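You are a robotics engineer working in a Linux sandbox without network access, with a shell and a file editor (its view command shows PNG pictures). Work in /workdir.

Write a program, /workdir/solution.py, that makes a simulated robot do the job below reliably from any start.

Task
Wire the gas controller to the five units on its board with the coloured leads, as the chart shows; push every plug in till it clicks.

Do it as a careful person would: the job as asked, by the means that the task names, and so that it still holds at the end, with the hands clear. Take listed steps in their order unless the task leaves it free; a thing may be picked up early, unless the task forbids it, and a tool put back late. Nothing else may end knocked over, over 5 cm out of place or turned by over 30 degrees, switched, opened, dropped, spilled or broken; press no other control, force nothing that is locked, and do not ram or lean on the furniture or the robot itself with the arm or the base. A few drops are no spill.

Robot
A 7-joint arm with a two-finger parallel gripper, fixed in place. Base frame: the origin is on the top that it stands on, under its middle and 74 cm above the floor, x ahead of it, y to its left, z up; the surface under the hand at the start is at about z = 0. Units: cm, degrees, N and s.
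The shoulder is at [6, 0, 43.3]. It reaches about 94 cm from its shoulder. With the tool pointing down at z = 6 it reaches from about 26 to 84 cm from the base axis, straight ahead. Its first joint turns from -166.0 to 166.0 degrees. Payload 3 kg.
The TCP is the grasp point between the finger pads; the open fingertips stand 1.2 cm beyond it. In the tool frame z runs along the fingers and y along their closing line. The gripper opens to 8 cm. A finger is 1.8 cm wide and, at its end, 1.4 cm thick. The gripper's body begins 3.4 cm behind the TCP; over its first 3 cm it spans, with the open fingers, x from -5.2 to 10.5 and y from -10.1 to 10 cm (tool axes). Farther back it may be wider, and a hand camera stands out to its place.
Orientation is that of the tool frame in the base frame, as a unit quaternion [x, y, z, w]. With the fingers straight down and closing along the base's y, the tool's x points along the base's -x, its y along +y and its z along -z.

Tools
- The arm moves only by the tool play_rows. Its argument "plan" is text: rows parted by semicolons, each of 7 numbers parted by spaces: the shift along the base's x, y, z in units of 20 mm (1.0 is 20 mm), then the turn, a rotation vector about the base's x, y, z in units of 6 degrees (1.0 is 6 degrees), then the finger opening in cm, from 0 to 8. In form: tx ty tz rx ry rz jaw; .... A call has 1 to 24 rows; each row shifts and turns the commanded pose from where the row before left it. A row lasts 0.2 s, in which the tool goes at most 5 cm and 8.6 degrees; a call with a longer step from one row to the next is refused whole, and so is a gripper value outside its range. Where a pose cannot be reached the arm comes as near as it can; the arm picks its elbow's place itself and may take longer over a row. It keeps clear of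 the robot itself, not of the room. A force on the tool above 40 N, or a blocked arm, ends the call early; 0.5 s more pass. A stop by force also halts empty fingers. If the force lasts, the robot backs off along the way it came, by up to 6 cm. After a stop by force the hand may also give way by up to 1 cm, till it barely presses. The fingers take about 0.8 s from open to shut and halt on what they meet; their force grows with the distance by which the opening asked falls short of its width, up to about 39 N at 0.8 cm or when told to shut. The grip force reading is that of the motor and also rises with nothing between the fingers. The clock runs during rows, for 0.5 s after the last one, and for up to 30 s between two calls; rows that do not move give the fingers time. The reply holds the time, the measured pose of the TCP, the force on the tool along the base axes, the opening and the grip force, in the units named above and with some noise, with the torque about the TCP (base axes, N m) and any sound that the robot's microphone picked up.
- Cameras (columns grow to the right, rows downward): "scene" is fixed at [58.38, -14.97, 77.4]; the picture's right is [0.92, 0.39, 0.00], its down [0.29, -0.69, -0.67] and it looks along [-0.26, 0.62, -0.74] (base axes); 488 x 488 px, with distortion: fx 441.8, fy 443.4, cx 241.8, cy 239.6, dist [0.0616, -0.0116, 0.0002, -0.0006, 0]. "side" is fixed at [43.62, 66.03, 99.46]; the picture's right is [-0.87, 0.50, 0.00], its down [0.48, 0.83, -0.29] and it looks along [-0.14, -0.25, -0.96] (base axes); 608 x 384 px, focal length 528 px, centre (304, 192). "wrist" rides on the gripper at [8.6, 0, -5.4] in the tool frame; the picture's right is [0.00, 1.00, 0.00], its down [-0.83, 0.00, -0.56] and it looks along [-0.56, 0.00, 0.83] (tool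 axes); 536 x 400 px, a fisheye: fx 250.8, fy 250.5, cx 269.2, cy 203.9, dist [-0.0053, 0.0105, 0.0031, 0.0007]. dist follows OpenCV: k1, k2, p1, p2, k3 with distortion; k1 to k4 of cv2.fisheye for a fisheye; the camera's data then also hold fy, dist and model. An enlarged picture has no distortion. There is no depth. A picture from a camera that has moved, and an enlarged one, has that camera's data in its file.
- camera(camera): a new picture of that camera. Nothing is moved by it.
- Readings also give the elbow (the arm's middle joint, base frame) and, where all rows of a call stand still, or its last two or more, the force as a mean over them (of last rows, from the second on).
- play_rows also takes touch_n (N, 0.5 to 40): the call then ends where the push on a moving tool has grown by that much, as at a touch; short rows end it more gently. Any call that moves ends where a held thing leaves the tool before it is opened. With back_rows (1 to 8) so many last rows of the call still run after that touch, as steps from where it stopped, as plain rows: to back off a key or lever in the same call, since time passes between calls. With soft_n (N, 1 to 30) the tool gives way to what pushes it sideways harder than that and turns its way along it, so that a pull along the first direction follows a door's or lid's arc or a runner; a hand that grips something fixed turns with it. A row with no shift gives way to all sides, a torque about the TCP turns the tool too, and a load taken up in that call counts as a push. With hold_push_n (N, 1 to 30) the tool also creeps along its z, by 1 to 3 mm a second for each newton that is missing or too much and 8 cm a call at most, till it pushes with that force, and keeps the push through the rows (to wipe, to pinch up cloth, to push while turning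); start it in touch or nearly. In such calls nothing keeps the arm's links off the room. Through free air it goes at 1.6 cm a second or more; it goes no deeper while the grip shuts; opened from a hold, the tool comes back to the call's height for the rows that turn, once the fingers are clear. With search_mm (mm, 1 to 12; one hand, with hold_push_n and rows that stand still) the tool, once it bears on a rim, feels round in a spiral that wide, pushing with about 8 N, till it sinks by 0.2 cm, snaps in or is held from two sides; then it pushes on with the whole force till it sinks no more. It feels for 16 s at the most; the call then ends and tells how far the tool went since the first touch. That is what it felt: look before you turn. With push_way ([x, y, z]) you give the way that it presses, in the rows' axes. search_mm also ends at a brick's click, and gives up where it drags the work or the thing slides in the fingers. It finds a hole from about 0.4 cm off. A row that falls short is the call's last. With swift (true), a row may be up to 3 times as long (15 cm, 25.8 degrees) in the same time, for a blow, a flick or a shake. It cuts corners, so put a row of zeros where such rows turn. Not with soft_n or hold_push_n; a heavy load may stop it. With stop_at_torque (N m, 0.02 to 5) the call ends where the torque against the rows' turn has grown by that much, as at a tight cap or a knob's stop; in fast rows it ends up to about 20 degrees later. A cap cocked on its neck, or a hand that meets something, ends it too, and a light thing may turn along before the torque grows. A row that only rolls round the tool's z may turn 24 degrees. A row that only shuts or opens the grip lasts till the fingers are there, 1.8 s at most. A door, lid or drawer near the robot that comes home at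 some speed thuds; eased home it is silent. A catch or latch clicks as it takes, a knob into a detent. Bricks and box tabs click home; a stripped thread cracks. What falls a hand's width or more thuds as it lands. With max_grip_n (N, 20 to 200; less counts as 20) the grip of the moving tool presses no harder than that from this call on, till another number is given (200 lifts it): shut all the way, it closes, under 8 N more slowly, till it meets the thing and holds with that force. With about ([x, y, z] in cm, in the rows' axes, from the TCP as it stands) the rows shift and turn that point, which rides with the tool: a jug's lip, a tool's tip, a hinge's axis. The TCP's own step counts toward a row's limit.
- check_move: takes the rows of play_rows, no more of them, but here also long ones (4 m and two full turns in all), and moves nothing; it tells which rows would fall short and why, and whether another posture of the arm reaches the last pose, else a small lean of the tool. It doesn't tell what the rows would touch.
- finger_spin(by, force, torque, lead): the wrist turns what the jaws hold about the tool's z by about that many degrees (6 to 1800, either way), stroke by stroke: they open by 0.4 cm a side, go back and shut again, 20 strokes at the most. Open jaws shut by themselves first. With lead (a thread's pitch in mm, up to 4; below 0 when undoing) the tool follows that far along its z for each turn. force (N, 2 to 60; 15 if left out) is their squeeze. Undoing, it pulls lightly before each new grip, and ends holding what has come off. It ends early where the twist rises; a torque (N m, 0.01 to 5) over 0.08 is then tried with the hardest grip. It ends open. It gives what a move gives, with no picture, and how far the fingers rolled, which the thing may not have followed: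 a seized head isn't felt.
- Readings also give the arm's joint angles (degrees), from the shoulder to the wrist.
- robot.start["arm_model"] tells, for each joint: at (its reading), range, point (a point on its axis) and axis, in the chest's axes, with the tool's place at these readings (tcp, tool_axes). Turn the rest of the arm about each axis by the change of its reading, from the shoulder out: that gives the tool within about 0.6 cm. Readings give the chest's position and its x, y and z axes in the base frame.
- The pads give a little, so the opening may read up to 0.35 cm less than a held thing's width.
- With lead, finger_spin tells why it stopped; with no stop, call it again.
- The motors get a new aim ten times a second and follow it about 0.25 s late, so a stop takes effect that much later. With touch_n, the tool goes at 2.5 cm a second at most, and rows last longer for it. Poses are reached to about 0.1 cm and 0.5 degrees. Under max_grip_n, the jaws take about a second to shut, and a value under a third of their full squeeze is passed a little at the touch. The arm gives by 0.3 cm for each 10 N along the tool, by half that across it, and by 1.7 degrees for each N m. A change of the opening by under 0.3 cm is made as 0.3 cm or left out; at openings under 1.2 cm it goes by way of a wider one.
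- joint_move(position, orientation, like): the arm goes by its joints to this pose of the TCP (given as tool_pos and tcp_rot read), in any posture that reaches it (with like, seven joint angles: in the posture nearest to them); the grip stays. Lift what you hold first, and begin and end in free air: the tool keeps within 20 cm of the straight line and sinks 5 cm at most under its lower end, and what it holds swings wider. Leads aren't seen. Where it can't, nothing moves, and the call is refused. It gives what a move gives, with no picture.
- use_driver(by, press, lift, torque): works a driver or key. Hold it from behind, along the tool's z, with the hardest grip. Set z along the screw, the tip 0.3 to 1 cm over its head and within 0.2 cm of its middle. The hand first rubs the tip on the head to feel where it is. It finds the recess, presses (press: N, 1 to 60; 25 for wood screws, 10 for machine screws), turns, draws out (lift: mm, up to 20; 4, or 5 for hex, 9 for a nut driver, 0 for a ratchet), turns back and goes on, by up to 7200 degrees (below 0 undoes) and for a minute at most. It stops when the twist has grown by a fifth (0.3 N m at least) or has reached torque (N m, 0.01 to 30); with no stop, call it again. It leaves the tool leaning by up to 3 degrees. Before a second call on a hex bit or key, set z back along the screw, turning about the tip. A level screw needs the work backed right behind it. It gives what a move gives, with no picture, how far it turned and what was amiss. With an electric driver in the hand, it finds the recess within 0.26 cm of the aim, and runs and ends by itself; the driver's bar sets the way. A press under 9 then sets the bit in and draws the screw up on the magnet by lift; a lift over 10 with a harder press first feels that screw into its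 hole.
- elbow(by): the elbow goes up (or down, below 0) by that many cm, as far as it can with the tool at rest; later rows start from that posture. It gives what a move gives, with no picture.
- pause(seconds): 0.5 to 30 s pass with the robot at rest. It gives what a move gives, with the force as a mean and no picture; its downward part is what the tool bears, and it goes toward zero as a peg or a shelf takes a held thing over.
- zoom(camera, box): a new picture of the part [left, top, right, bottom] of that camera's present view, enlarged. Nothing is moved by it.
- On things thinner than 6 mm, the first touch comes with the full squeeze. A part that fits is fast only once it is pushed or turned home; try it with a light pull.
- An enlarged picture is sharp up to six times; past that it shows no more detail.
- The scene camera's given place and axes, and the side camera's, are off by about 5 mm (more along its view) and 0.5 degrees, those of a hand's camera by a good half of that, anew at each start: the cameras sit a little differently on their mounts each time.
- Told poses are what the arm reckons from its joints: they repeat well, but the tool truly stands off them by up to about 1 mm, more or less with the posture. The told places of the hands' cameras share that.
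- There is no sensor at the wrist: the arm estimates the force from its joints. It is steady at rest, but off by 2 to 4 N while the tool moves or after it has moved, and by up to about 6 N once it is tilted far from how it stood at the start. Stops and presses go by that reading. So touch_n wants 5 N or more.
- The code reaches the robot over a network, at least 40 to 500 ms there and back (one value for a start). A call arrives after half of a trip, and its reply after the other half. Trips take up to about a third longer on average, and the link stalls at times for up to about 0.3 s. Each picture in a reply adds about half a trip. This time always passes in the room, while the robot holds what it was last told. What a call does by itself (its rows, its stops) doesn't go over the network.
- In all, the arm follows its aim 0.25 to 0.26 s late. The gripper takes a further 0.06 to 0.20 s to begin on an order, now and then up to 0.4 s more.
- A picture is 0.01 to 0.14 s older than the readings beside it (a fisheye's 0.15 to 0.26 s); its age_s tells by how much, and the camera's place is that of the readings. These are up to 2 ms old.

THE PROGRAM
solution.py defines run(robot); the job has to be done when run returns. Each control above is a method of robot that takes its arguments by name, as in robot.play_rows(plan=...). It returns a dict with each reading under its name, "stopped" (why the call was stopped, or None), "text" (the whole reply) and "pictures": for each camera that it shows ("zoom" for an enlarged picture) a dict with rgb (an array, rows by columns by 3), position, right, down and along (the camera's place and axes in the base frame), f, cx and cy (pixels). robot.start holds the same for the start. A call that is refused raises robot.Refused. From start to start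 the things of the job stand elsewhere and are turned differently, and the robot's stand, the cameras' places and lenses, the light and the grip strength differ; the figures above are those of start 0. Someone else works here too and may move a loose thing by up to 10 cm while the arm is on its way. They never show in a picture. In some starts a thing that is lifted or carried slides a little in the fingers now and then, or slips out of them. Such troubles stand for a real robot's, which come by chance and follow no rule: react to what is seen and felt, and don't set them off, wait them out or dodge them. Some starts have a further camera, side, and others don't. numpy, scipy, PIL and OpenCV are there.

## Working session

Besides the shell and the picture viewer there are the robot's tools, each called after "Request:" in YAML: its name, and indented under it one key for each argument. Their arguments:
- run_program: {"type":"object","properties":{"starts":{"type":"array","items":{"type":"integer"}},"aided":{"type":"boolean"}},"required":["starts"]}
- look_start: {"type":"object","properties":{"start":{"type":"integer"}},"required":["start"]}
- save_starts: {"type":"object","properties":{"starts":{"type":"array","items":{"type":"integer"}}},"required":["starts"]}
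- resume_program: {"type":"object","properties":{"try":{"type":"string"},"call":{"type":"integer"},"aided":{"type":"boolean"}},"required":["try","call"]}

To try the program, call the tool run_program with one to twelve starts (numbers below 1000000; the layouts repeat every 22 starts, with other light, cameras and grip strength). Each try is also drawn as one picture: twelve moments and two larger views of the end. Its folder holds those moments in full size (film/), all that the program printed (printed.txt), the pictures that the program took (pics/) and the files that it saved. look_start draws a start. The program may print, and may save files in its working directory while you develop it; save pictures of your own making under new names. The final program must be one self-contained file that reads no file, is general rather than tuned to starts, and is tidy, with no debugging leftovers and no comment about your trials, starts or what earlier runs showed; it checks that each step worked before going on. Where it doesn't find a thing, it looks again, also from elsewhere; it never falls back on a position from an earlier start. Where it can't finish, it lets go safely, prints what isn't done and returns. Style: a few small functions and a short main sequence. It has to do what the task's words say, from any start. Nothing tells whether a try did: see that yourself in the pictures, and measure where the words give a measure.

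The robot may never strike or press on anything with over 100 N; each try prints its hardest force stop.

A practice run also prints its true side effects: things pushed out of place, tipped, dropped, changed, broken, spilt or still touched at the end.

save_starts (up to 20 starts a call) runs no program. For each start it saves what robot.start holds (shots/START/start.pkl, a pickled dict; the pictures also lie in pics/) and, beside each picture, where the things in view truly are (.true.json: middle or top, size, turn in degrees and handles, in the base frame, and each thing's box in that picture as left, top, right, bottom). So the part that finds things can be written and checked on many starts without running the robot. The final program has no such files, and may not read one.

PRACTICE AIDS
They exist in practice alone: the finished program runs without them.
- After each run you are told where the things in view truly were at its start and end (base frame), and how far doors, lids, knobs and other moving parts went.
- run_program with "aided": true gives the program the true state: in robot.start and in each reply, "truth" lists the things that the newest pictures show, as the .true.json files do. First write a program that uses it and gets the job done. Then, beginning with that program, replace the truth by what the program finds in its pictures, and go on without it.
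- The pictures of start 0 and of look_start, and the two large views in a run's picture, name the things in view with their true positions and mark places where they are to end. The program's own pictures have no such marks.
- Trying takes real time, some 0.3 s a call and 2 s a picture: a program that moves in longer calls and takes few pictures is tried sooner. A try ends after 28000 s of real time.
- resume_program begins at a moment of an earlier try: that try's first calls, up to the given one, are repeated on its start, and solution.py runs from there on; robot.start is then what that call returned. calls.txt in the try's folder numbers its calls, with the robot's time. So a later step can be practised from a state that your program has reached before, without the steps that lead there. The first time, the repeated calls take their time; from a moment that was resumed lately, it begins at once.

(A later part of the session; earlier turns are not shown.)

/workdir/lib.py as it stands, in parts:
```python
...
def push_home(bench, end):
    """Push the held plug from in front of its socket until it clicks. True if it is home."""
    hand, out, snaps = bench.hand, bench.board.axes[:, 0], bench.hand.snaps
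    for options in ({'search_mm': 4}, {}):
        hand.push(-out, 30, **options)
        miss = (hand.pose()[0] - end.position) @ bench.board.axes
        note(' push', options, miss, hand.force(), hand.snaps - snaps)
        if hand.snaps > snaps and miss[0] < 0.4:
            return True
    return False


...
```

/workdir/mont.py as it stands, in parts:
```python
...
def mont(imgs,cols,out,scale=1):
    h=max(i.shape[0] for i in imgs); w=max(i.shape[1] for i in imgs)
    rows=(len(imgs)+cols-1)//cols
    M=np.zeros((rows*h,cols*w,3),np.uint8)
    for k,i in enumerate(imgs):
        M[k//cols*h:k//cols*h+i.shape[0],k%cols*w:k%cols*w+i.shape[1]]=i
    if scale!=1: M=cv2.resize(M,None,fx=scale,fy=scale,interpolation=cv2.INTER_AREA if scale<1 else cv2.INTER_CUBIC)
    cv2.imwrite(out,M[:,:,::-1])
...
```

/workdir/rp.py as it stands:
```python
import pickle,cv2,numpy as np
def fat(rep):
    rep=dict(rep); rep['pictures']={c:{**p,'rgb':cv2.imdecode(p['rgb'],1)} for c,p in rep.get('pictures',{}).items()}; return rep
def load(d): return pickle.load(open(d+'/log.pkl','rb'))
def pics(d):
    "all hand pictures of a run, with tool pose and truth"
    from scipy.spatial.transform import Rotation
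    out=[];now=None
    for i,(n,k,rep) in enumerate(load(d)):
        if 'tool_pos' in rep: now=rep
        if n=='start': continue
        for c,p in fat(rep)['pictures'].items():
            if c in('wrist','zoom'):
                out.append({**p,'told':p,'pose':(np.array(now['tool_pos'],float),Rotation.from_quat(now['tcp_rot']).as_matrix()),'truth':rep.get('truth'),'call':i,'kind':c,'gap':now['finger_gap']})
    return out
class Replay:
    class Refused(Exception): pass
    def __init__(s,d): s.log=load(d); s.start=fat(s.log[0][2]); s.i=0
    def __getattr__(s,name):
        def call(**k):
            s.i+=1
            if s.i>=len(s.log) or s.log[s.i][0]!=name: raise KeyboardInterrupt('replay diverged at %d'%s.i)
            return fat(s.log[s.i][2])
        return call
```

```bash
cd /workdir; grep -v loose runs/013_start20/notes.txt | sed "s/{'search_mm': 4}/S/; s/ yaw / y/; s/ pitch / p/" | cut -c1-130
```

```text
18 board [ 44.96 -20.05   0.  ] -90.04 [-0.07  0.04  0.3  -0.26 -0.18  0.11]
25 == red to 23 0
29 close red m1.00  err [-0.    0.01  0.  ] y1.1 p-0.8/90 z0.8
35 grasp [269.12 -17.     7.23] gap 1.86 [2.  0.3 1.2]
48 == red to 0 0
52 close red m0.65  err [0.01 0.09 0.17] y-0.5 p-1.8/89 z0.8
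58 grasp [69.57 12.    6.16] gap 1.8 [-0.5  0.8  4.2]
61 hold red m0.86 [ 0.08 -0.01 -0.17] err [ 0.03 -0.05  0.01] y-1.3 p0.2/92 z10.8
67    ! stopped in row 10: it sank and bears again, or is held from two sides; the commanded pose is now the measured one [2.3, -3
67  push S [-0.12  0.02  0.14] [ 2.3 -3.5 -0.1] 0
72  push {} [-0.21 -0.02  0.12] [ 2.1 -8.9  1.6] 1
82 == red to 23 1
86 close red m0.85  err [ 0.07  0.03 -0.12] y89.8 p-3.0/88 z1.0
92 grasp [227.87   0.     5.05] gap 1.53 [ 0.4 -1.1  1.1]
95 turn over (array([ 67.45, -35.57,   6.  ]), array([137.83, -50.  ,   5.05]))
107 == red to 23 2
111 close red m0.69  err [ 0.01 -0.08  0.02] y89.4 p-1.8/89 z0.9
117 grasp [215.43   0.     6.17] gap 1.53 [1.1 0.5 0.9]
120 turn over (array([ 66.95, -35.82,   6.  ]), array([125.39,  50.  ,   6.17]))
132 == blue to 15 0
136 close blue m0.98  err [ 0.02 -0.    0.11] y0.5 p-1.0/90 z0.8
142 grasp [-81.44  -7.     6.99] gap 1.77 [1.5 0.4 3.4]
145 hold blue m1.00 [-0.11 -0.03 -0.08] err [-0.    0.04 -0.01] y1.1 p-0.1/92 z10.9
151    ! stopped in row 10: it sank and bears again, or is held from two sides; the commanded pose is now the measured one [0.3, -
151  push S [-0.04  0.02  0.19] [ 0.3 -2.3 -0.8] 0
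156  push {} [-0.08  0.01  0.17] [-0.9 -9.6 -0.8] 0
160 hold blue m1.00 [-0.13 -0.01 -0.06] err [ 0.01  0.01 -0.02] y-0.6 p-0.2/91 z10.8
166    ! stopped in row 10: it sank and bears again, or is held from two sides; the commanded pose is now the measured one [2.9, -
166  push S [ 0.04 -0.01  0.13] [ 2.9 -1.4  0.9] 0
171  push {} [ 0.   -0.03  0.13] [ 2.1 -9.5  1.4] 0
175 hold blue m1.00 [-0.07 -0.04  0.  ] err [ 0.01 -0.    0.03] y-0.6 p-0.3/91 z10.6
181    ! stopped in row 10: it sank and bears again, or is held from two sides; the commanded pose is now the measured one [1.8, -
181  push S [-0.14 -0.    0.04] [ 1.8 -2.1  0. ] 1
191 == blue to 3 0
195 close blue m1.00  err [ 0.1  -0.04  0.04] y-1.5 p-1.2/90 z0.8
200    ! stopped in row 7: the force on the tool changed by as much as was asked; the commanded pose now lies on the row's line, a
200 grasp [70.57 12.    6.83] gap 0 [1.9 0.  0.9]
210 == blue to 3 1
214 close blue m1.00  err [ 0.09 -0.06 -0.02] y-1.1 p-0.6/90 z0.8
220 grasp [70.97 12.   -0.59] gap 1.83 [0.5 1.8 4.6]
230    ! w 6 (row 6: joint 5, 6 at its end (1 is at the shoulder); short by 1.8 cm and 0.0 degrees) [0.2, 0.7, 1.1] [ 46.3 -37.1  
232    ! w 1 (row 1: joint 5, 6 at its end (1 is at the shoulder); short by 3.5 cm and 0.0 degrees) [0.0, -1.0, 0.1] [ 46.7 -37.  
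233 == blue to 3 2
237 close blue m1.00  err [ 0.07 -0.08  0.1 ] y-1.4 p-2.2/90 z0.8
243 grasp [96.62  0.    5.79] gap 1.71 [ 1.2 -0.3  1.4]
245    ! w 5 (row 5: joint 5, 6 at its end (1 is at the shoulder); short by 2.1 cm and 7.0 degrees) [1.8, -0.3, 0.7] [ 30.9 -32.3 
246 hold blue m1.00 [ 0.09 -0.03 -0.1 ] err [ 0.09  0.06 -0.02] y0.1 p-2.1/90 z10.7
247    ! w 2 (row 2: joint 5, 6 at its end (1 is at the shoulder); short by 2.2 cm and 8.0 degrees) [1.2, -0.4, 1.0] [ 32.6 -31.4 
247  blocked None [ 1.2 -0.4  1. ]
249    ! w 1 (row 1: joint 5, 6 at its end (1 is at the shoulder); short by 2.0 cm and 7.0 degrees) [0.3, -1.2, 1.3] [ 32.6 -31.3 
250 hold blue m1.00 [-0.01 -0.02  0.04] err [0.06 0.04 0.05] y-0.5 p-2.6/90 z10.7
251    ! w 2 (row 2: joint 5, 6 at its end (1 is at the shoulder); short by 2.2 cm and 8.0 degrees) [-0.1, -1.1, 0.4] [ 34.4 -30.4
251  blocked None [-0.1 -1.1  0.4]
253    ! w 1 (row 1: joint 5, 6 at its end (1 is at the shoulder); short by 2.1 cm and 8.0 degrees) [1.1, -0.5, -0.3] [ 34.3 -30.2
254 hold blue m1.00 [-0.01 -0.    0.  ] err [ 0.07 -0.04 -0.02] y0.1 p-3.7/88 z10.8
255    ! w 2 (row 2: joint 5, 6 at its end (1 is at the shoulder); short by 2.3 cm and 8.0 degrees) [-0.1, -1.2, 0.9] [ 36.2 -29.4
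255  blocked None [-0.1 -1.2  0.9]
269 == white to -25 0
273 close white m1.00  err [ 0.09 -0.    0.01] y-1.0 p-0.8/90 z0.8
279 grasp [84.06  7.    7.23] gap 1.77 [ 1.  -2.2  2.8]
282 hold white m0.99 [ 0.19 -0.01 -0.01] err [ 0.16 -0.02 -0.01] y-0.7 p0.7/91 z10.9
288    ! stopped in row 10: it sank and bears again, or is held from two sides; the commanded pose is now the measured one [2.2, -
288  push S [-0.41 -0.01  0.08] [ 2.2 -2.7 -1. ] 1
297    ! w 1 (row 1: joint 5, 6 at its end (1 is at the shoulder); short by 1.0 cm and 0.0 degrees) [-1.0, 0.0, 0.0] [ 47.7 -34.  
298 == white to -3 0
299    ! w 1 (row 1: joint 5, 6 at its end (1 is at the shoulder); short by 1.8 cm and 1.0 degrees) [-0.8, -2.0, -0.2] [ 48.6 -33.
301    ! w 1 (row 1: joint 5, 6 at its end (1 is at the shoulder); short by 3.4 cm and 1.0 degrees) [-0.4, -0.7, 0.9] [ 49.1 -33.4
302 close white m0.99  err [-0.    0.05  0.1 ] y1.1 p-1.5/90 z0.8
366 tow: no hold 36 1188
368    ! w 1 (row 1: joint 5, 6 at its end (1 is at the shoulder); short by 2.0 cm and 0.0 degrees) [-1.0, -0.6, -0.2] [ 50.1 -32.
370    ! w 1 (row 1: joint 5, 6 at its end (1 is at the shoulder); short by 0.9 cm and 0.0 degrees) [0.3, -0.6, 0.1] [ 49.2 -34.2 
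373 == white to -3 1
374    ! w 7 (row 7: joint 5, 6 at its end (1 is at the shoulder); short by 1.0 cm and 0.0 degrees) [0.9, -0.3, 0.3] [ 49.7 -32.4 
376    ! w 1 (row 1: joint 5, 6 at its end (1 is at the shoulder); short by 3.0 cm and 0.0 degrees) [-0.9, -0.5, 0.0] [ 50.  -32.4
377 close white m1.00  err [-0.02  0.01  0.07] y1.1 p-1.7/90 z0.8
441 tow: no hold 36 1188
443    ! w 1 (row 1: joint 5, 6 at its end (1 is at the shoulder); short by 2.3 cm and 0.0 degrees) [0.6, -1.9, 0.0] [ 50.2 -32.4 
448 == white to -3 2
452 close white m1.00  err [-0.02  0.01  0.05] y1.0 p-0.4/90 z0.8
458 grasp [-83.96  21.     7.6 ] gap 0.0 [ 1.3  0.5 10. ]
468 == red to 23 3
472 close red m0.85  err [ 0.06 -0.06  0.05] y-5.2 p1.9/90 z0.9
478 grasp [227.89   0.     9.93] gap 1.53 [ 1.3 -0.9  1.1]
481 turn over (array([ 67.7 , -35.32,   6.5 ]), array([137.85, -50.  ,   9.93]))
488    ! w 10 (row 10: the arm is stretched; short by 0.4 cm and 4.0 degrees) [1.7, 0.2, -0.6] [ 67.6 -36.6  14.8]
493 == white to -3 3
497 close white m0.95  err [-0.04  0.04  0.05] y1.2 p-0.2/90 z0.8
505 tow 2 gap 0.3 to [24.5  2.   0.8]
519 == blue to 3 3
523 close blue m1.00  err [ 0.06 -0.02  0.14] y-1.0 p-8.9/83 z0.9
529 grasp [85.99  0.   -0.87] gap 1.74 [ 2.1 -0.3  0.6]
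532 hold blue m1.00 [ 0.12  0.   -0.15] err [ 0.01  0.07 -0.06] y0.1 p-0.8/90 z10.8
538    ! stopped in row 10: it sank and bears again, or is held from two sides; the commanded pose is now the measured one [1.9, -
538  push S [-0.17 -0.01  0.09] [ 1.9 -2.2  0.4] 1
548 == yellow to 30 0
552 close yellow m1.00  err [-0.05  0.02  0.03] y0.8 p-0.9/90 z0.8
558 grasp [-83.14   0.     7.09] gap 1.71 [ 0.7 -0.2  1.5]
561 hold yellow m1.00 [-0.05  0.01 -0.08] err [-0.03  0.01 -0.02] y-0.0 p-0.1/91 z10.9
567    ! stopped in row 10: it sank and bears again, or is held from two sides; the commanded pose is now the measured one [0.3, -
567  push S [-0.1  -0.08  0.06] [ 0.3 -2.3 -0.6] 1
577 == yellow to 6 0
581 close yellow m1.00  err [ 0.06 -0.03  0.1 ] y-0.3 p-0.3/91 z0.8
587 grasp [109.78   0.     7.69] gap 1.74 [ 1.2 -0.9  3.8]
590 hold yellow m1.00 [-0.07 -0.02  0.08] err [ 0.07 -0.01  0.05] y-0.6 p0.7/96 z10.9
596    ! stopped in row 10: it sank and bears again, or is held from two sides; the commanded pose is now the measured one [2.0, -
596  push S [-0.27 -0.02  0.08] [ 2.  -0.8  0. ] 1
606 == green to -16 0
610 close green m1.00  err [0.07 0.01 0.1 ] y-1.0 p-0.9/90 z0.8
616 grasp [105.02   0.     7.09] gap 1.71 [ 1.2 -1.2  1.2]
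619 hold green m1.00 [ 0.05 -0.02 -0.04] err [ 0.01 -0.    0.03] y0.2 p-0.6/91 z10.9
625    ! stopped in row 10: it sank and bears again, or is held from two sides; the commanded pose is now the measured one [0.7, 1
626  push S [-0.24  0.    0.23] [-0.6  1.6 -0.4] 1
636 == green to -6 0
640 close green m1.00  err [ 0.04 -0.01 -0.  ] y0.8 p-1.3/89 z0.8
646 grasp [268.85   0.     6.67] gap 1.74 [ 2.1 -0.5  0.5]
649 hold green m1.00 [ 0.02 -0.03  0.01] err [ 0.08 -0.02  0.04] y0.1 p-0.4/91 z10.9
655    ! stopped in row 10: it sank and bears again, or is held from two sides; the commanded pose is now the measured one [2.8, -
655  push S [-0.17 -0.    0.03] [ 2.8 -1.5 -0.9] 1
665 == red to 23 4
669 close red m0.82  err [ 0.07  0.07 -0.04] y-27.7 p3.2/90 z0.9
675 grasp [269.3    0.    11.18] gap 1.53 [ 2.3 -0.2  0.7]
678 turn over (array([ 67.7 , -37.07,   6.5 ]), array([179.26,  50.  ,  11.18]))
690 == white to -3 4
694 close white m0.97  err [ 0.04  0.01 -0.  ] y0.3 p-10.8/80 z1.4
700 grasp [254.39   0.    -2.84] gap 1.74 [1.4 0.3 1.4]
703 hold white m0.92 [ 0.06 -0.02 -0.08] err [ 0.13  0.03 -0.01] y0.8 p0.5/92 z10.9
708    ! stopped in row 7: the force on the tool changed by as much as was asked; the commanded pose now lies on the row's line, a
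709    ! stopped in row 10: it sank and bears again, or is held from two sides; the commanded pose is now the measured one [0.4, -
709  push S [0.73 0.04 0.03] [ 0.4 -1.2  0. ] 0
714  push {} [0.56 0.05 0.26] [ 0.6 -7.5  1.9] 0
718 hold white m0.99 [-0.15 -0.01 -0.1 ] err [ 0.17 -0.02 -0.12] y-0.7 p-0.1/87 z10.9
724    ! stopped in row 10: it sank and bears again, or is held from two sides; the commanded pose is now the measured one [4.4, -
724  push S [-0.15  0.01  0.2 ] [ 4.4 -2.1 -1. ] 0
729  push {} [-0.2   0.01  0.21] [ 3.3 -8.2  0.7] 0
733 hold white m1.00 [-0.25  0.01 -0.13] err [ 0.16  0.03 -0.08] y-0.1 p-0.1/89 z10.7
738    ! stopped in row 5: the force on the tool changed by as much as was asked; the commanded pose now lies on the row's line, a
739    ! stopped in row 10: it sank and bears again, or is held from two sides; the commanded pose is now the measured one [0.1, -
739  push S [-0.27  0.02 -0.01] [ 0.1 -2.7  3.3] 1
749 == red to 23 5
753 close red m0.99  err [ 0.03 -0.    0.02] y0.6 p-1.8/90 z0.8
760 grasp [254.62   0.    13.2 ] gap 1.74 [ 1.4 -0.3  0.8]
763 hold red m0.81 [-0.36 -0.01 -0.32] err [-0.35  0.01 -0.27] y0.5 p-0.7/92 z10.9
769    ! stopped in row 10: it sank and bears again, or is held from two sides; the commanded pose is now the measured one [1.4, -
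769  push S [ 0.21 -0.01 -0.27] [ 1.4 -2.2 -1.2] 1
```

```bash
cd /workdir && cat > calls.py <<'E'
import rp,sys,numpy as np
np.set_printoptions(precision=2,suppress=True,linewidth=220)
L=rp.load(sys.argv[1])
for rg in sys.argv[2:]:
  a,b=map(int,rg.split('-'))
  for i in range(a,b+1):
    n,k,r=L[i]
    if 'tool_pos' not in r: print(i,n,r['text'][:150] if n=='check_move' else ''); continue
    ex=[l for l in r['text'].split('\n') if not l.startswith(('time','tool_pos','tcp_rot','ft_f','torq','finger','joint','elbow','chest','truth','stops'))]
    print(i,r['time'],{x:v for x,v in k.items() if x not in('plan','push_way')},r['tool_pos'],'F',r['ft_force'],'T',r['torque'],'g',r['finger_gap'],r['finger_force'],' | '.join(e[:70] for e in ex))
E
python calls.py runs/013_start20 149-156 165-171 181-181; python - <<'E'
import rp
L=rp.load('/workdir/runs/013_start20')
for i in (24,34,57,66,80,91,94,106,141,150,190,199,219,222,226,229,230,243,245,279,297,457,466,500,548,700):
    while 'joint angles' not in L[i][2]: i-=1
    print(i,L[i][2]['tool_pos'],L[i][2]['joint angles'],L[i][2]['elbow'])
E
```

```text
149 252.8 {} [59.93, -24.49, 4.59] F [0.7, 0.1, 0.4] T [-0.04, 0.18, -0.11] g 1.77 26.2 mean force: [0.67, 0.13, 0.51]
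150 254.8 {'touch_n': 8} [59.92, -23.38, 4.57] F [1.3, -0.4, 0.6] T [-0.06, 0.26, 0.01] g 1.77 26.2 mean force: [1.12, -0.42, 0.56]
151 262.2 {'hold_push_n': 30, 'search_mm': 4} [59.98, -21.81, 4.74] F [0.3, -2.3, -0.8] T [0.26, 0.04, -0.06] g 1.74 26.0 mean force: [0.41, -9.79, -0.18] | the tool went since the first touch: [0.03, 0.82, 0.12] | stopped in row 10: it sank and bears again, or is held from two sides;
152 264.9 {'hold_push_n': 30} [59.95, -21.77, 4.74] F [7.6, -30.4, -5.7] T [0.04, 0.11, -0.01] g 1.74 26.1 mean force: [6.3, -26.55, -4.89]
153 266.1 {} [59.96, -21.77, 4.74] F [0.0, -20.3, -0.4] T [-0.02, -0.03, -0.05] g 1.74 26.0 mean force: [-0.01, -20.07, -0.15]
154 267.3 {} [59.97, -21.77, 4.73] F [-1.9, -15.8, 0.9] T [0.06, 0.08, -0.02] g 1.74 26.0 mean force: [-2.07, -15.81, 0.96]
155 268.5 {} [59.97, -21.77, 4.73] F [-1.1, -11.9, 1.0] T [0.1, 0.07, -0.04] g 1.74 25.9 mean force: [-1.34, -11.84, 1.18]
156 269.8 {} [59.97, -21.77, 4.72] F [-0.9, -9.6, -0.8] T [0.1, 0.05, -0.05] g 1.74 26.5 mean force: [-0.44, -9.71, -0.84]
165 283.8 {'touch_n': 8} [59.99, -23.23, 4.79] F [2.1, -1.5, -0.8] T [0.2, 0.15, -0.13] g 1.74 26.2 mean force: [2.1, -1.6, -0.95]
166 288.7 {'hold_push_n': 30, 'search_mm': 4} [59.95, -21.76, 4.73] F [2.9, -1.4, 0.9] T [0.08, 0.22, -0.05] g 1.71 25.5 mean force: [1.33, -11.57, -0.29] | the tool went since the first touch: [-0.02, 1.02, -0.06] | stopped in row 10: it sank and bears again, or is held from two sides;
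167 291.4 {'hold_push_n': 30} [59.92, -21.72, 4.75] F [6.0, -30.1, -4.8] T [-0.13, 0.07, -0.05] g 1.71 25.9 mean force: [5.74, -26.45, -4.18]
168 292.6 {} [59.92, -21.72, 4.74] F [0.8, -19.7, 0.6] T [-0.13, 0.21, -0.13] g 1.71 25.9 mean force: [0.57, -19.45, 0.35]
169 293.8 {} [59.92, -21.72, 4.74] F [1.6, -16.2, 0.2] T [-0.08, 0.07, -0.09] g 1.71 26.4 mean force: [1.6, -16.16, 0.23]
170 295.1 {} [59.93, -21.72, 4.73] F [0.4, -10.7, 1.8] T [-0.02, 0.23, -0.08] g 1.71 26.1 mean force: [0.45, -10.75, 1.56]
171 296.3 {} [59.93, -21.72, 4.73] F [2.1, -9.5, 1.4] T [-0.01, 0.16, -0.13] g 1.71 25.6 mean force: [2.12, -9.51, 1.39]
181 313.9 {'hold_push_n': 30, 'search_mm': 4} [59.96, -21.52, 4.64] F [1.8, -2.1, 0.0] T [0.06, 0.36, -0.04] g 1.74 26.3 mean force: [1.88, -11.74, 1.14] | the tool went since the first touch: [-0.02, 0.87, 0.13] | heard: snap | stopped in row 10: it sank and bears again, or is held from two sides;
24 [22.98, -34.04, 18.0] [-4.4, 16.9, -61.5, 165.0, -34.8, -11.5, -117.5] [18.4, -8.21, 72.39]
34 [74.75, -25.9, 2.18] [-20.0, 72.9, -5.6, 63.4, 32.7, 48.2, -42.7] [36.39, -11.91, 44.8]
57 [29.57, -23.44, 2.02] [-88.9, 45.4, 23.6, 144.1, -64.2, 15.2, -165.1] [9.81, -27.8, 60.09]
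66 [44.93, -23.47, 4.62] [-60.5, 41.8, 20.1, 133.9, -34.7, 14.2, -100.1] [21.71, -21.89, 61.69]
79 [63.93, -30.79, 17.9] [-39.6, 38.1, 14.4, 105.6, -43.6, 36.7, -83.8] [27.21, -14.9, 63.3]
91 [70.62, -33.32, 1.98] [-28.6, 68.0, 1.8, 74.8, -5.7, 32.4, 18.5] [34.58, -15.3, 47.49]
94 [67.52, -35.56, 12.03] [-32.6, 51.6, 3.0, 89.3, -6.3, 34.3, 16.6] [31.4, -15.7, 56.48]
106 [22.96, -34.03, 17.98] [-78.1, 9.3, 4.0, 154.2, -96.7, 5.4, -68.3] [9.3, -12.81, 73.21]
141 [68.24, -28.61, 2.04] [-44.3, 65.5, 20.5, 85.4, -17.0, 31.4, -29.0] [30.89, -20.28, 49.42]
150 [59.92, -23.38, 4.57] [-59.3, 57.1, 32.5, 107.1, -39.9, 32.5, -92.8] [25.29, -23.79, 54.59]
190 [19.88, -31.03, 17.96] [-70.4, 6.2, -6.8, 157.8, -111.6, 3.5, -55.9] [9.01, -11.22, 73.8]
199 [24.39, -24.75, 4.34] [-48.7, 47.7, -15.1, 125.5, -142.1, -26.2, -78.2] [23.41, -23.01, 58.7]
219 [24.29, -24.71, 1.81] [-59.7, 47.8, -11.9, 134.4, -112.6, -18.6, -116.8] [19.08, -25.7, 58.5]
222 [26.74, -34.5, 12.05] [-32.1, 40.5, -36.8, 124.6, -129.5, -30.6, -88.8] [25.0, -17.81, 63.1]
226 [26.72, -34.53, 12.0] [-32.0, 40.7, -37.1, 124.6, -129.0, -30.7, -89.3] [25.1, -17.8, 62.99]
228 [26.01, -37.08, 18.01] [-10.9, 29.9, -59.3, 140.0, -109.5, -18.4, -39.6] [23.69, -10.61, 68.59]
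230 [46.3, -37.07, 18.1] [-12.2, 45.8, -33.8, 96.5, -163.4, -33.0, 42.0] [31.81, -10.31, 60.39]
243 [23.28, -34.51, 1.96] [-45.2, 52.3, -21.5, 116.1, -143.9, -19.9, -100.5] [24.79, -23.21, 56.6]
245 [30.87, -32.33, 11.84] [-36.8, 41.4, -18.4, 113.7, -162.9, -32.7, -43.4] [25.92, -18.09, 61.79]
279 [16.97, -30.04, 1.85] [-53.6, 51.2, -20.5, 123.8, -141.6, -20.9, -100.5] [21.09, -25.4, 57.1]
297 [47.68, -33.95, 18.07] [-6.7, 45.4, -35.4, 98.5, -163.4, -32.8, 45.8] [32.49, -7.9, 60.69]
457 [58.13, -34.43, 2.6] [-16.9, 56.5, -18.1, 110.5, -23.0, -3.6, -9.2] [34.6, -11.42, 54.19]
465 [44.87, -34.14, 18.07] [-45.6, 20.5, 2.1, 136.2, -52.6, 17.3, -83.6] [19.41, -13.2, 70.01]
498 [48.6, -33.19, 15.06] [-59.2, 29.3, 19.1, 128.5, -66.3, 24.1, -71.6] [19.72, -17.81, 67.0]
547 [22.87, -33.98, 18.01] [-64.0, 9.3, -9.8, 154.0, -97.7, 3.7, -66.0] [10.52, -12.4, 73.19]
700 [54.02, -35.16, 2.54] [-49.0, 53.0, 11.4, 105.9, -24.3, 26.1, -3.7] [26.99, -21.6, 55.9]
```

```bash
cd /workdir && cat > solution.py <<'E'
import numpy as np
np.set_printoptions(precision=2,suppress=True,linewidth=200)
def run(robot):
    def mv(d,n=1,jaw=0,**k):
        d=np.array(d,float)/n/2
        r=robot.play_rows(plan='; '.join(['%f %f %f 0 0 0 %f'%(*d,jaw)]*n+['0 0 0 0 0 0 %f'%jaw]*2),**k)
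        print(d*n*2,r['tool_pos'],r['ft_force'],r['torque'],r['finger_gap'],'snap' in r['text'],r['stopped'] or ''); return r
    r=mv([0,0,0]); f0=np.array([1,0,.5])
    for i in range(14):
        f=np.array(r['ft_force'])-f0
        r=mv([f[0]*.012,.12,f[2]*.02])
        if 'snap' in r['text'] or r['stopped']: break
    for i in range(5): r=mv([0,-.15,0])
E
```

```text
(no output)
```

Request:
resume_program:
  try: "013_start20"
  call: 151

```text
start 20: the program ran to its end; ended at 287 s after 20 calls; force stops 0; side effects: wl blue lead b is still touched; picture: runs/014_start20/film.png
truly, at the start (base frame, cm): white lead middle [40.0, -31.5, 0.3]; white plug middle [16.1, -29.9, 0.8], turned 86.0 degrees; white plug middle [63.8, -33.0, 0.8], turned -93.0 degrees; green lead middle [54.5, -39.8, 0.4]; green plug middle [30.6, -39.9, 0.8], turned 86.0 degrees; green plug middle [78.3, -38.4, 0.8], turned -86.0 degrees; blue lead middle [44.1, -29.4, 0.7]; blue plug middle [21.9, -24.8, 0.8], turned 90.0 degrees; blue plug middle [65.1, -28.1, 0.9], turned -57.0 degrees; red lead middle [51.6, -25.5, 0.4]; red plug middle [28.2, -23.0, 0.8], turned 70.0 degrees; red plug middle [75.4, -25.7, 0.8], turned -92.0 degrees; yellow lead middle [36.8, -40.4, 0.3]; yellow plug middle [13.2, -43.6, 0.8], turned 98.0 degrees; yellow plug middle [60.5, -37.3, 0.8], turned -82.0 degrees
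truly, at the end (base frame, cm): white lead middle [39.9, -31.8, 0.3]; white plug middle [16.1, -29.9, 0.8], turned 86.0 degrees; white plug middle [63.7, -33.0, 0.8], turned -92.0 degrees; green lead middle [54.5, -39.8, 0.4]; green plug middle [30.6, -39.9, 0.8], turned 86.0 degrees; green plug middle [78.4, -38.5, 0.8], turned -86.0 degrees; blue lead middle [45.6, -29.8, 1.2]; blue plug middle [23.7, -24.5, 0.8], turned 75.0 degrees; blue plug middle [60.0, -21.3, 3.5], turned -1.0 degrees; red lead middle [55.4, -30.1, 2.0]; red plug middle [44.9, -21.2, 3.4], turned -3.0 degrees; red plug middle [74.8, -36.6, 0.9], turned -162.0 degrees; yellow lead middle [36.8, -40.4, 0.3]; yellow plug middle [13.2, -43.6, 0.8], turned 98.0 degrees; yellow plug middle [60.5, -37.3, 0.8], turned -82.0 degrees; wiring chart middle [49.2, 4.2, 13.3], turned 3.0 degrees
[0. 0. 0.] [59.97, -21.8, 4.73] [0.9, -1.1, -0.6] [0.25, 0.0, -0.11] 1.74 False 
[-0.    0.12 -0.02] [59.97, -21.8, 4.74] [1.1, -4.4, -0.9] [0.27, 0.03, -0.1] 1.74 False 
[ 0.    0.12 -0.03] [59.96, -21.8, 4.74] [2.5, -6.9, -1.7] [0.2, 0.06, -0.11] 1.74 False 
[ 0.02  0.12 -0.04] [59.97, -21.8, 4.74] [-0.1, -7.7, 1.0] [0.22, 0.11, -0.14] 1.74 False 
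[-0.01  0.12  0.01] [59.96, -21.79, 4.74] [0.1, -10.3, 0.9] [0.27, 0.19, -0.1] 1.74 False 
[-0.01  0.12  0.01] [59.96, -21.79, 4.74] [3.0, -12.2, -0.6] [0.24, 0.09, -0.12] 1.74 False 
[ 0.02  0.12 -0.02] [59.96, -21.79, 4.74] [1.0, -13.2, -0.2] [0.23, 0.06, -0.01] 1.74 False 
[ 0.    0.12 -0.01] [59.96, -21.79, 4.74] [1.6, -15.7, -0.6] [0.26, 0.13, -0.09] 1.74 False 
[ 0.01  0.12 -0.02] [59.95, -21.79, 4.74] [2.4, -18.6, -1.4] [0.27, 0.08, -0.08] 1.74 False 
[ 0.02  0.12 -0.04] [59.95, -21.78, 4.74] [2.9, -21.3, -1.8] [0.23, 0.08, -0.09] 1.74 False 
[ 0.02  0.12 -0.05] [59.95, -21.78, 4.74] [0.3, -22.1, 1.0] [0.22, 0.04, -0.07] 1.74 False 
[-0.01  0.12  0.01] [59.95, -21.77, 4.74] [0.8, -24.5, 0.3] [0.18, 0.04, -0.06] 1.74 False 
[-0.    0.12 -0.  ] [59.95, -21.77, 4.74] [1.7, -27.5, -0.1] [0.18, 0.05, -0.06] 1.74 False 
[ 0.01  0.12 -0.01] [59.95, -21.76, 4.74] [-0.1, -28.7, 0.2] [0.14, 0.03, -0.04] 1.74 False 
[-0.01  0.12 -0.01] [59.95, -21.75, 4.74] [0.6, -31.5, -0.4] [0.06, 0.0, -0.03] 1.74 False 
[ 0.   -0.15  0.  ] [59.95, -21.77, 4.73] [-0.2, -28.9, 0.2] [0.06, 0.01, -0.05] 1.74 False 
[ 0.   -0.15  0.  ] [59.95, -21.77, 4.73] [-0.8, -25.7, 0.8] [0.01, 0.05, -0.04] 1.74 False 
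[ 0.   -0.15  0.  ] [59.95, -21.77, 4.73] [0.3, -21.8, 1.2] [0.02, 0.06, -0.07] 1.74 False 
[ 0.   -0.15  0.  ] [59.96, -21.75, 4.73] [-0.6, -18.8, 1.9] [0.07, 0.07, -0.1] 1.74 True 
[ 0.   -0.15  0.  ] [59.97, -21.75, 4.72] [-1.2, -16.4, 2.3] [0.11, 0.08, -0.06] 1.74 False
```

```bash
cd /workdir && cat > xb.py <<'E'
import numpy as np
np.set_printoptions(precision=2,suppress=True,linewidth=200)
def run(robot):
    def mv(d,n=1,jaw=0,rot=(0,0,0),**k):
        d=np.array(d,float)/n/2; w=np.array(rot,float)/n/6
        r=robot.play_rows(plan='; '.join(['%f %f %f %f %f %f %f'%(*d,*w,jaw)]*n+['0 0 0 0 0 0 %f'%jaw]*2),**k)
        print(d*n*2,r['tool_pos'],r['ft_force'],r['torque'],r['finger_gap'],'snap' in r['text'],r['stopped'] or ''); return r
E
cp xb.py solution.py; cat >> solution.py <<'E'
    mv([0,.9,0],3)
    for i in range(4): mv([0,0,-.12])
    for i in range(4): mv([0,0,.24])
    mv([0,0,-.48])
    for a in (2,-4,4,-2): mv([0,0,0],2,rot=(a,0,0),about=[0,2.3,-1.2])
E
```

```text
(no output)
```

Request:
resume_program:
  try: "013_start20"
  call: 151

```text
start 20: the program ran to its end; ended at 281 s after 14 calls; force stops 0; side effects: wl blue lead b is still touched; picture: runs/015_start20/film.png
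truly, at the start (base frame, cm): white lead middle [40.0, -31.5, 0.3]; white plug middle [16.1, -29.9, 0.8], turned 86.0 degrees; white plug middle [63.8, -33.0, 0.8], turned -93.0 degrees; green lead middle [54.5, -39.8, 0.4]; green plug middle [30.6, -39.9, 0.8], turned 86.0 degrees; green plug middle [78.3, -38.4, 0.8], turned -86.0 degrees; blue lead middle [44.1, -29.4, 0.7]; blue plug middle [21.9, -24.8, 0.8], turned 90.0 degrees; blue plug middle [65.1, -28.1, 0.9], turned -57.0 degrees; red lead middle [51.6, -25.5, 0.4]; red plug middle [28.2, -23.0, 0.8], turned 70.0 degrees; red plug middle [75.4, -25.7, 0.8], turned -92.0 degrees; yellow lead middle [36.8, -40.4, 0.3]; yellow plug middle [13.2, -43.6, 0.8], turned 98.0 degrees; yellow plug middle [60.5, -37.3, 0.8], turned -82.0 degrees
truly, at the end (base frame, cm): white lead middle [39.9, -31.7, 0.3]; white plug middle [16.1, -29.9, 0.8], turned 86.0 degrees; white plug middle [63.7, -33.0, 0.8], turned -92.0 degrees; green lead middle [54.5, -39.8, 0.4]; green plug middle [30.6, -39.9, 0.8], turned 86.0 degrees; green plug middle [78.4, -38.5, 0.8], turned -86.0 degrees; blue lead middle [45.6, -29.8, 1.1]; blue plug middle [23.7, -24.5, 0.8], turned 74.0 degrees; blue plug middle [60.0, -21.1, 3.4], turned 0.0 degrees; red lead middle [55.5, -30.1, 1.9]; red plug middle [44.9, -21.2, 3.4], turned -3.0 degrees; red plug middle [74.8, -36.6, 0.9], turned -147.0 degrees; yellow lead middle [36.8, -40.4, 0.3]; yellow plug middle [13.2, -43.6, 0.8], turned 98.0 degrees; yellow plug middle [60.5, -37.3, 0.8], turned -82.0 degrees; wiring chart middle [49.2, 4.2, 13.3], turned 3.0 degrees
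[0.  0.9 0. ] [59.96, -21.79, 4.74] [3.3, -19.5, -4.0] [0.23, 0.09, -0.06] 1.74 False 
[ 0.    0.   -0.12] [59.96, -21.79, 4.74] [2.3, -19.1, -1.4] [0.24, 0.11, -0.09] 1.74 False 
[ 0.    0.   -0.12] [59.95, -21.79, 4.74] [0.9, -18.6, 1.2] [0.25, 0.1, -0.1] 1.74 False 
[ 0.    0.   -0.12] [59.96, -21.79, 4.74] [-0.3, -18.1, 3.9] [0.22, 0.09, -0.07] 1.74 False 
[ 0.    0.   -0.12] [59.96, -21.78, 4.74] [-2.5, -17.3, 8.5] [0.24, 0.09, -0.05] 1.74 False 
[0.   0.   0.24] [59.96, -21.78, 4.74] [0.8, -18.3, 1.4] [0.22, 0.13, -0.11] 1.74 False 
[0.   0.   0.24] [59.95, -21.78, 4.74] [3.1, -19.3, -3.5] [0.22, 0.15, -0.12] 1.74 False 
[0.   0.   0.24] [59.95, -21.78, 4.74] [4.8, -20.0, -8.6] [0.17, -0.04, -0.01] 1.74 False 
[0.   0.   0.24] [59.94, -21.77, 4.74] [8.8, -21.4, -16.4] [0.1, -0.04, -0.19] 1.74 False 
[ 0.    0.   -0.48] [59.94, -21.77, 4.74] [3.1, -19.3, -4.1] [0.14, -0.05, -0.14] 1.74 False 
[0. 0. 0.] [59.95, -21.67, 4.67] [2.9, -14.4, -1.1] [-0.18, 0.19, -0.12] 1.74 True 
[0. 0. 0.] [59.94, -21.62, 4.73] [4.0, -17.6, -4.2] [0.15, 0.2, 0.05] 1.74 False 
[0. 0. 0.] [59.94, -21.65, 4.62] [4.5, -14.3, -5.2] [-0.1, 0.12, 0.03] 1.74 False 
[0. 0. 0.] [59.95, -21.63, 4.69] [5.9, -14.7, -4.8] [0.0, 0.05, 0.15] 1.74 False
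```

```bash
cd /workdir && cat > nt.sh <<'E'
# compact notes: only the unusual lines
for d in "$@"; do echo "### $d"; grep -v -e 'loose.* $' -e 'it sank and' -e 'hold [a-z]* m\(1.00\|0.9\|0.8\)' $d/notes.txt | sed "s/{'search_mm': 4}/S/; s/ yaw / y/; s/ pitch / p/; s/stopped in row [0-9]*: //; s/the force on the tool changed by as much as was asked; the commanded pose now lies on the row's line, [^[]*/TOUCH /; s/(1 is at the shoulder)//; s/   */ /g" | cut -c1-140; done
E
sh nt.sh runs/013_start13 runs/013_start3 | grep -v -e 'close [a-z]* m\(1.00\|0.9.\) err' -e 'push.* 1$' -e 'gap 1.7[0-9]' | grep -v '== .* 0$'; python - <<'E'
import rp
L=rp.load('/workdir/runs/013_start20'); print(L[200][2]['stopped'])
E
```

```text
### runs/013_start13
19 board [20.04 45.05 0. ] -0.13 [-0.1 -0.01 0.58 -0.1 -0.21 0.1 ]
55 loose g(21,-28) w(15,11) y(19,19) g(27,18) w(14,-35) r(9,32) y(11,-27) r(10,-15) MISSING
89 close red m0.81 covered err [-0.08 -0.02 0.02] y-2.2 p-4.0/90 z0.8
97 tow 13 gap 0.0 to [14.75 -6.5 0.8 ]
119 ! w 9 (row 9: joint 5, 6 at its end ; short by 2.3 cm and 6.0 degrees) [-0.9, 1.0, 1.6] [27.3 43.5 12. ]
121 ! w 1 (row 1: joint 5, 6 at its end ; short by 1.2 cm and 2.0 degrees) [0.0, -0.1, 2.8] [26.3 44.9 10.3]
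121 blocked None [ 0. -0.1 2.8]
123 ! w 1 (row 1: joint 5, 6 at its end ; short by 2.0 cm and 5.0 degrees) [-0.2, 2.0, -0.3] [26.2 44.8 11.9]
125 ! w 1 (row 1: joint 5, 6 at its end ; short by 1.0 cm and 2.0 degrees) [0.6, 1.4, 0.1] [25.6 45.7 10.2]
125 blocked None [0.6 1.4 0.1]
127 ! w 1 (row 1: joint 5, 6 at its end ; short by 1.9 cm and 3.0 degrees) [2.4, 1.2, 0.1] [25.5 45.6 11.9]
129 ! w 1 (row 1: joint 5, 6 at its end ; short by 0.9 cm and 2.0 degrees) [-0.7, -0.9, 0.9] [25.1 46.3 10.2]
129 blocked None [-0.7 -0.9 0.9]
140 ! w 5 (row 5: joint 5, 6 at its end ; short by 1.6 cm and 0.0 degrees) [1.0, 0.3, -0.5] [37. 42.8 18. ]
142 ! w 1 (row 1: joint 5, 6 at its end ; short by 3.5 cm and 0.0 degrees) [0.2, 0.0, 1.9] [36.9 43.2 18.1]
143 == red to 0 1
147 close red m0.81 err [-0. -0.05 0.02] y-1.1 p-1.9/90 z0.8
203 ! TOUCH [-1.2, 1.9, 3.7] [30.1 37. 1.6]
203 tow 4 gap 0 to [14.25 -8.75 0.8 ]
213 == blue to 3 1
242 == red to 0 2
246 close red m0.69 err [-0.03 -0.03 -0.02] y0.1 p-0.5/90 z0.8
261 push S [ 0.21 -0.06 -0.01] [2.6 0.9 1.6] 0
425 close green m0.80 err [0.06 0.01 0.07] y-0.5 p-2.3/90 z0.8
### runs/013_start3
19 board [20. 45.02 0. ] 0.07 [ 0.17 0.13 0.28 0.04 0.09 -0.17]
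65 grasp [62.6 12. 7.17] gap 1.7 [-1.6 1.8 1.3]
94 grasp [-90.5 0. 6.96] gap 1.7 [0.1 0.4 0.3]
132 push S [ 0.47 -0.01 -0.1 ] [-1.2 2.3 -1.5] 0
137 push {} [ 0.44 -0.01 -0.11] [ 5.8 2.8 -0.9] 0
149 push S [ 1.51 -0.32 0.97] [ 4.4 0. -0.3] 0
154 push {} [ 1.51 -0.33 1.05] [9. 0.1 0.8] 0
170 ['heard: pop']
184 == red to 0 1
194 grasp [81.25 0. -0.94] gap 1.7 [1.2 0.5 2. ]
202 ! TOUCH [-1.3, 0.9, 1.6] [23.8 45. 4.6]
223 grasp [86.83 0. 8.83] gap 1.7 [-0.5 -1.3 2.7]
232 push S [ 0.06 -0.01 0.12] [ 0.7 -2.8 0.4] 0
237 push {} [ 0.01 -0.01 0.1 ] [ 3. -0.3 1.1] 0
247 push S [ 0.14 -0.02 0.12] [2.3 1. 2.3] 0
252 push {} [ 0.09 -0.03 0.12] [7.1 3.7 4.8] 0
277 close white m0.88 err [-0. 0.1 -0.18] y-0.4 p6.8/90 z0.8
283 grasp [-98.48 0. 14.81] gap 1.7 [-1.8 2.8 6.1]
291 ! TOUCH [-0.5, 2.2, 0.5] [23.8 41.8 4.5]
292 push S [ 0.06 -0.03 0.05] [1.7 0.7 1. ] 0
297 push {} [ 0.03 -0.04 0.03] [ 7.2 -0.5 2.6] 0
307 push S [ 0.2 -0.04 0.13] [ 1.9 -0.4 1.1] 0
312 push {} [ 0.18 -0.04 0.12] [6.4 0. 1.5] 0
342 grasp [-91.17 0. 6.62] gap 1.7 [ 0.7 -0.2 0.6]
371 grasp [86.92 0. 8.17] gap 1.7 [-1.5 1.7 2. ]
400 grasp [-93.4 0. 7.15] gap 1.7 [-0.6 -1.4 1.9]
429 grasp [78.2 0. 7.19] gap 1.7 [0.8 0.8 3.3]
444 ! w 3 (row 3: joint 5, 6 at its end ; short by 2.1 cm and 1.0 degrees) [0.5, -0.4, 0.6] [26.8 34.3 17.5]
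stopped in row 7: the force on the tool changed by as much as was asked; the commanded pose now lies on the row's line, as far along as the tool got
```

```bash
cd /workdir && sed -n '/== red to 0 0/,/== red to 0 1/p' runs/013_start3/notes.txt | grep -v 'it sank' | cut -c1-170; python calls.py runs/013_start3 130-132 147-149 160-171 | cut -c1-260; python - <<'E'
from lib import *; import rp; from mont import mont
P=rp.pics('runs/013_start3'); A=[p for p in P if 122<p['call']<183][:5]; print([p['call'] for p in A])
P=rp.pics('runs/013_start13'); B=[p for p in P if 48<p['call']<56 or 88<p['call']<93]; print([p['call'] for p in B])
mont([cv2.resize(p['rgb'],(536,536 if p['kind']=='zoom' else 400)) for p in A[:4]+B[:1]+B[-3:]],4,'v/m.png',.72)
E
```

```text
113 == red to 0 0
117 close red m0.98  err [ 0.02 -0.07  0.01] yaw -0.3 pitch 0.2/90 z0.8
123 grasp [80.62  7.    8.22] gap 1.73 [0.3 1.1 2. ]
126 hold red m0.85 [-0.39 -0.   -0.14] err [-0.33  0.03 -0.27] yaw 0.1 pitch -0.6/89 z11.1
132  push {'search_mm': 4} [ 0.47 -0.01 -0.1 ] [-1.2  2.3 -1.5] 0
137  push {} [ 0.44 -0.01 -0.11] [ 5.8  2.8 -0.9] 0
141 hold red m0.88 [-0.09 -0.02  0.02] err [-0.41 -0.04 -0.25] yaw 0.3 pitch 0.0/91 z11.0
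149  push {'search_mm': 4} [ 1.51 -0.32  0.97] [ 4.4  0.  -0.3] 0
154  push {} [ 1.51 -0.33  1.05] [9.  0.1 0.8] 0
158 hold red m0.85 [-0.09 -0.01 -0.01] err [-0.53 -0.01 -0.25] yaw 0.1 pitch 0.2/91 z11.1
164  push {'search_mm': 4} [ 0.53 -0.02 -0.16] [-0.4  0.   0.1] 1
169  push {} [ 0.47 -0.   -0.19] [5.9 0.5 0.8] 1
170     ['heard: pop']
184 loose g(22,11) g(23,-36) r(25,-11) w(14,19) w(14,-28) y(20,26) y(17,-22) 
184 == red to 0 1
130 202.8 {} [24.2, 44.98, 4.56] F [1.0, 2.2, 1.6] T [-0.38, -0.02, 0.06] g 1.73 40.7 mean force: [0.99, 2.16, 1.58]
131 204.6 {'touch_n': 8} [23.05, 45.0, 4.54] F [-0.1, 3.5, 0.3] T [-0.47, 0.11, 0.11] g 1.73 41.1 mean force: [-0.02, 3.28, 0.32]
132 209.4 {'hold_push_n': 30, 'search_mm': 4} [21.98, 45.01, 4.46] F [-1.2, 2.3, -1.5] T [-0.39, -0.12, 0.04] g 1.7 41.0 mean force: [11.47, 2.77, -0.16] | the tool went since the first touch: [-1.0, -0.02, -0.08] | stopped in row 10: it sank and bears again, 
147 236.7 {'hold_push_n': 30, 'search_mm': 4} [22.96, 44.66, 5.5] F [6.2, -3.0, 0.3] T [-0.02, -0.08, 0.04] g 1.7 41.7 mean force: [6.38, -0.43, 0.7] | the tool went since the first touch: [0.0, -0.35, 0.72]
148 237.8 {} [22.93, 44.71, 5.5] F [6.5, -2.9, 0.3] T [0.01, -0.16, 0.06] g 1.7 40.7 mean force: [6.14, -2.7, 0.47]
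149 239.0 {} [22.94, 44.7, 5.51] F [4.4, 0.0, -0.3] T [0.05, -0.15, -0.02] g 1.7 41.0 mean force: [4.52, -0.1, -0.39]
160 254.7 {'touch_n': 12} [23.58, 45.0, 4.31] F [-2.0, 0.9, 0.3] T [-0.3, -0.18, -0.07] g 1.7 41.3 mean force: [-1.95, 0.86, 0.23]
161 255.8 {} [23.58, 45.0, 4.31] F [-2.0, 0.8, 0.4] T [-0.28, -0.19, -0.07] g 1.7 40.8 mean force: [-1.97, 0.86, 0.33]
162 257.0 {} [24.09, 45.03, 4.37] F [-0.4, 0.1, -1.5] T [-0.08, 0.02, -0.09] g 1.7 41.4 mean force: [-0.48, 0.64, -1.04]
163 258.8 {'touch_n': 8} [22.89, 45.06, 4.32] F [-0.4, -1.0, -0.2] T [0.12, -0.06, -0.04] g 1.7 40.9 mean force: [-0.17, -0.87, -0.41]
164 265.2 {'hold_push_n': 30, 'search_mm': 4} [21.88, 45.0, 4.39] F [-0.4, 0.0, 0.1] T [-0.14, 0.09, 0.0] g 1.7 41.0 mean force: [8.96, 1.27, -0.78] | the tool went since the first touch: [-0.71, 0.0, 0.06] | heard: snap | stopped in row 10: it sank and bears 
165 267.7 {'hold_push_n': 30} [21.83, 44.97, 4.41] F [30.1, 3.5, -5.9] T [-0.23, -0.01, 0.11] g 1.7 40.6 mean force: [26.28, 2.27, -4.44]
166 268.9 {} [21.83, 44.98, 4.4] F [19.4, -2.2, 2.2] T [-0.14, 0.08, 0.1] g 1.7 40.7 mean force: [19.93, -2.46, 2.08]
167 270.0 {} [21.81, 45.02, 4.37] F [14.3, -0.8, -0.3] T [-0.15, 0.04, 0.05] g 1.7 40.8 mean force: [14.69, -2.04, 0.45]
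168 271.2 {} [21.82, 45.02, 4.36] F [8.8, -0.4, 0.7] T [-0.12, 0.11, 0.04] g 1.7 40.8 mean force: [8.91, -0.31, 0.61]
169 272.4 {} [21.82, 45.02, 4.36] F [5.9, 0.5, 0.8] T [-0.09, 0.13, 0.01] g 1.7 41.4 mean force: [5.83, 0.47, 0.84]
170 274.3 {} [23.8, 44.96, 4.24] F [0.0, 0.4, -0.1] T [-0.3, -0.04, 0.06] g 1.7 40.9 mean force: [-0.04, 0.37, -0.11] | heard: pop
171 276.1 {} [23.8, 44.97, 11.91] F [-0.8, 1.1, -1.0] T [-0.28, -0.07, -0.03] g 1.7 41.0 mean force: [-0.92, 0.95, -1.07]
[126, 141, 158, 180, 182]
[51, 53, 55, 89, 91]
```

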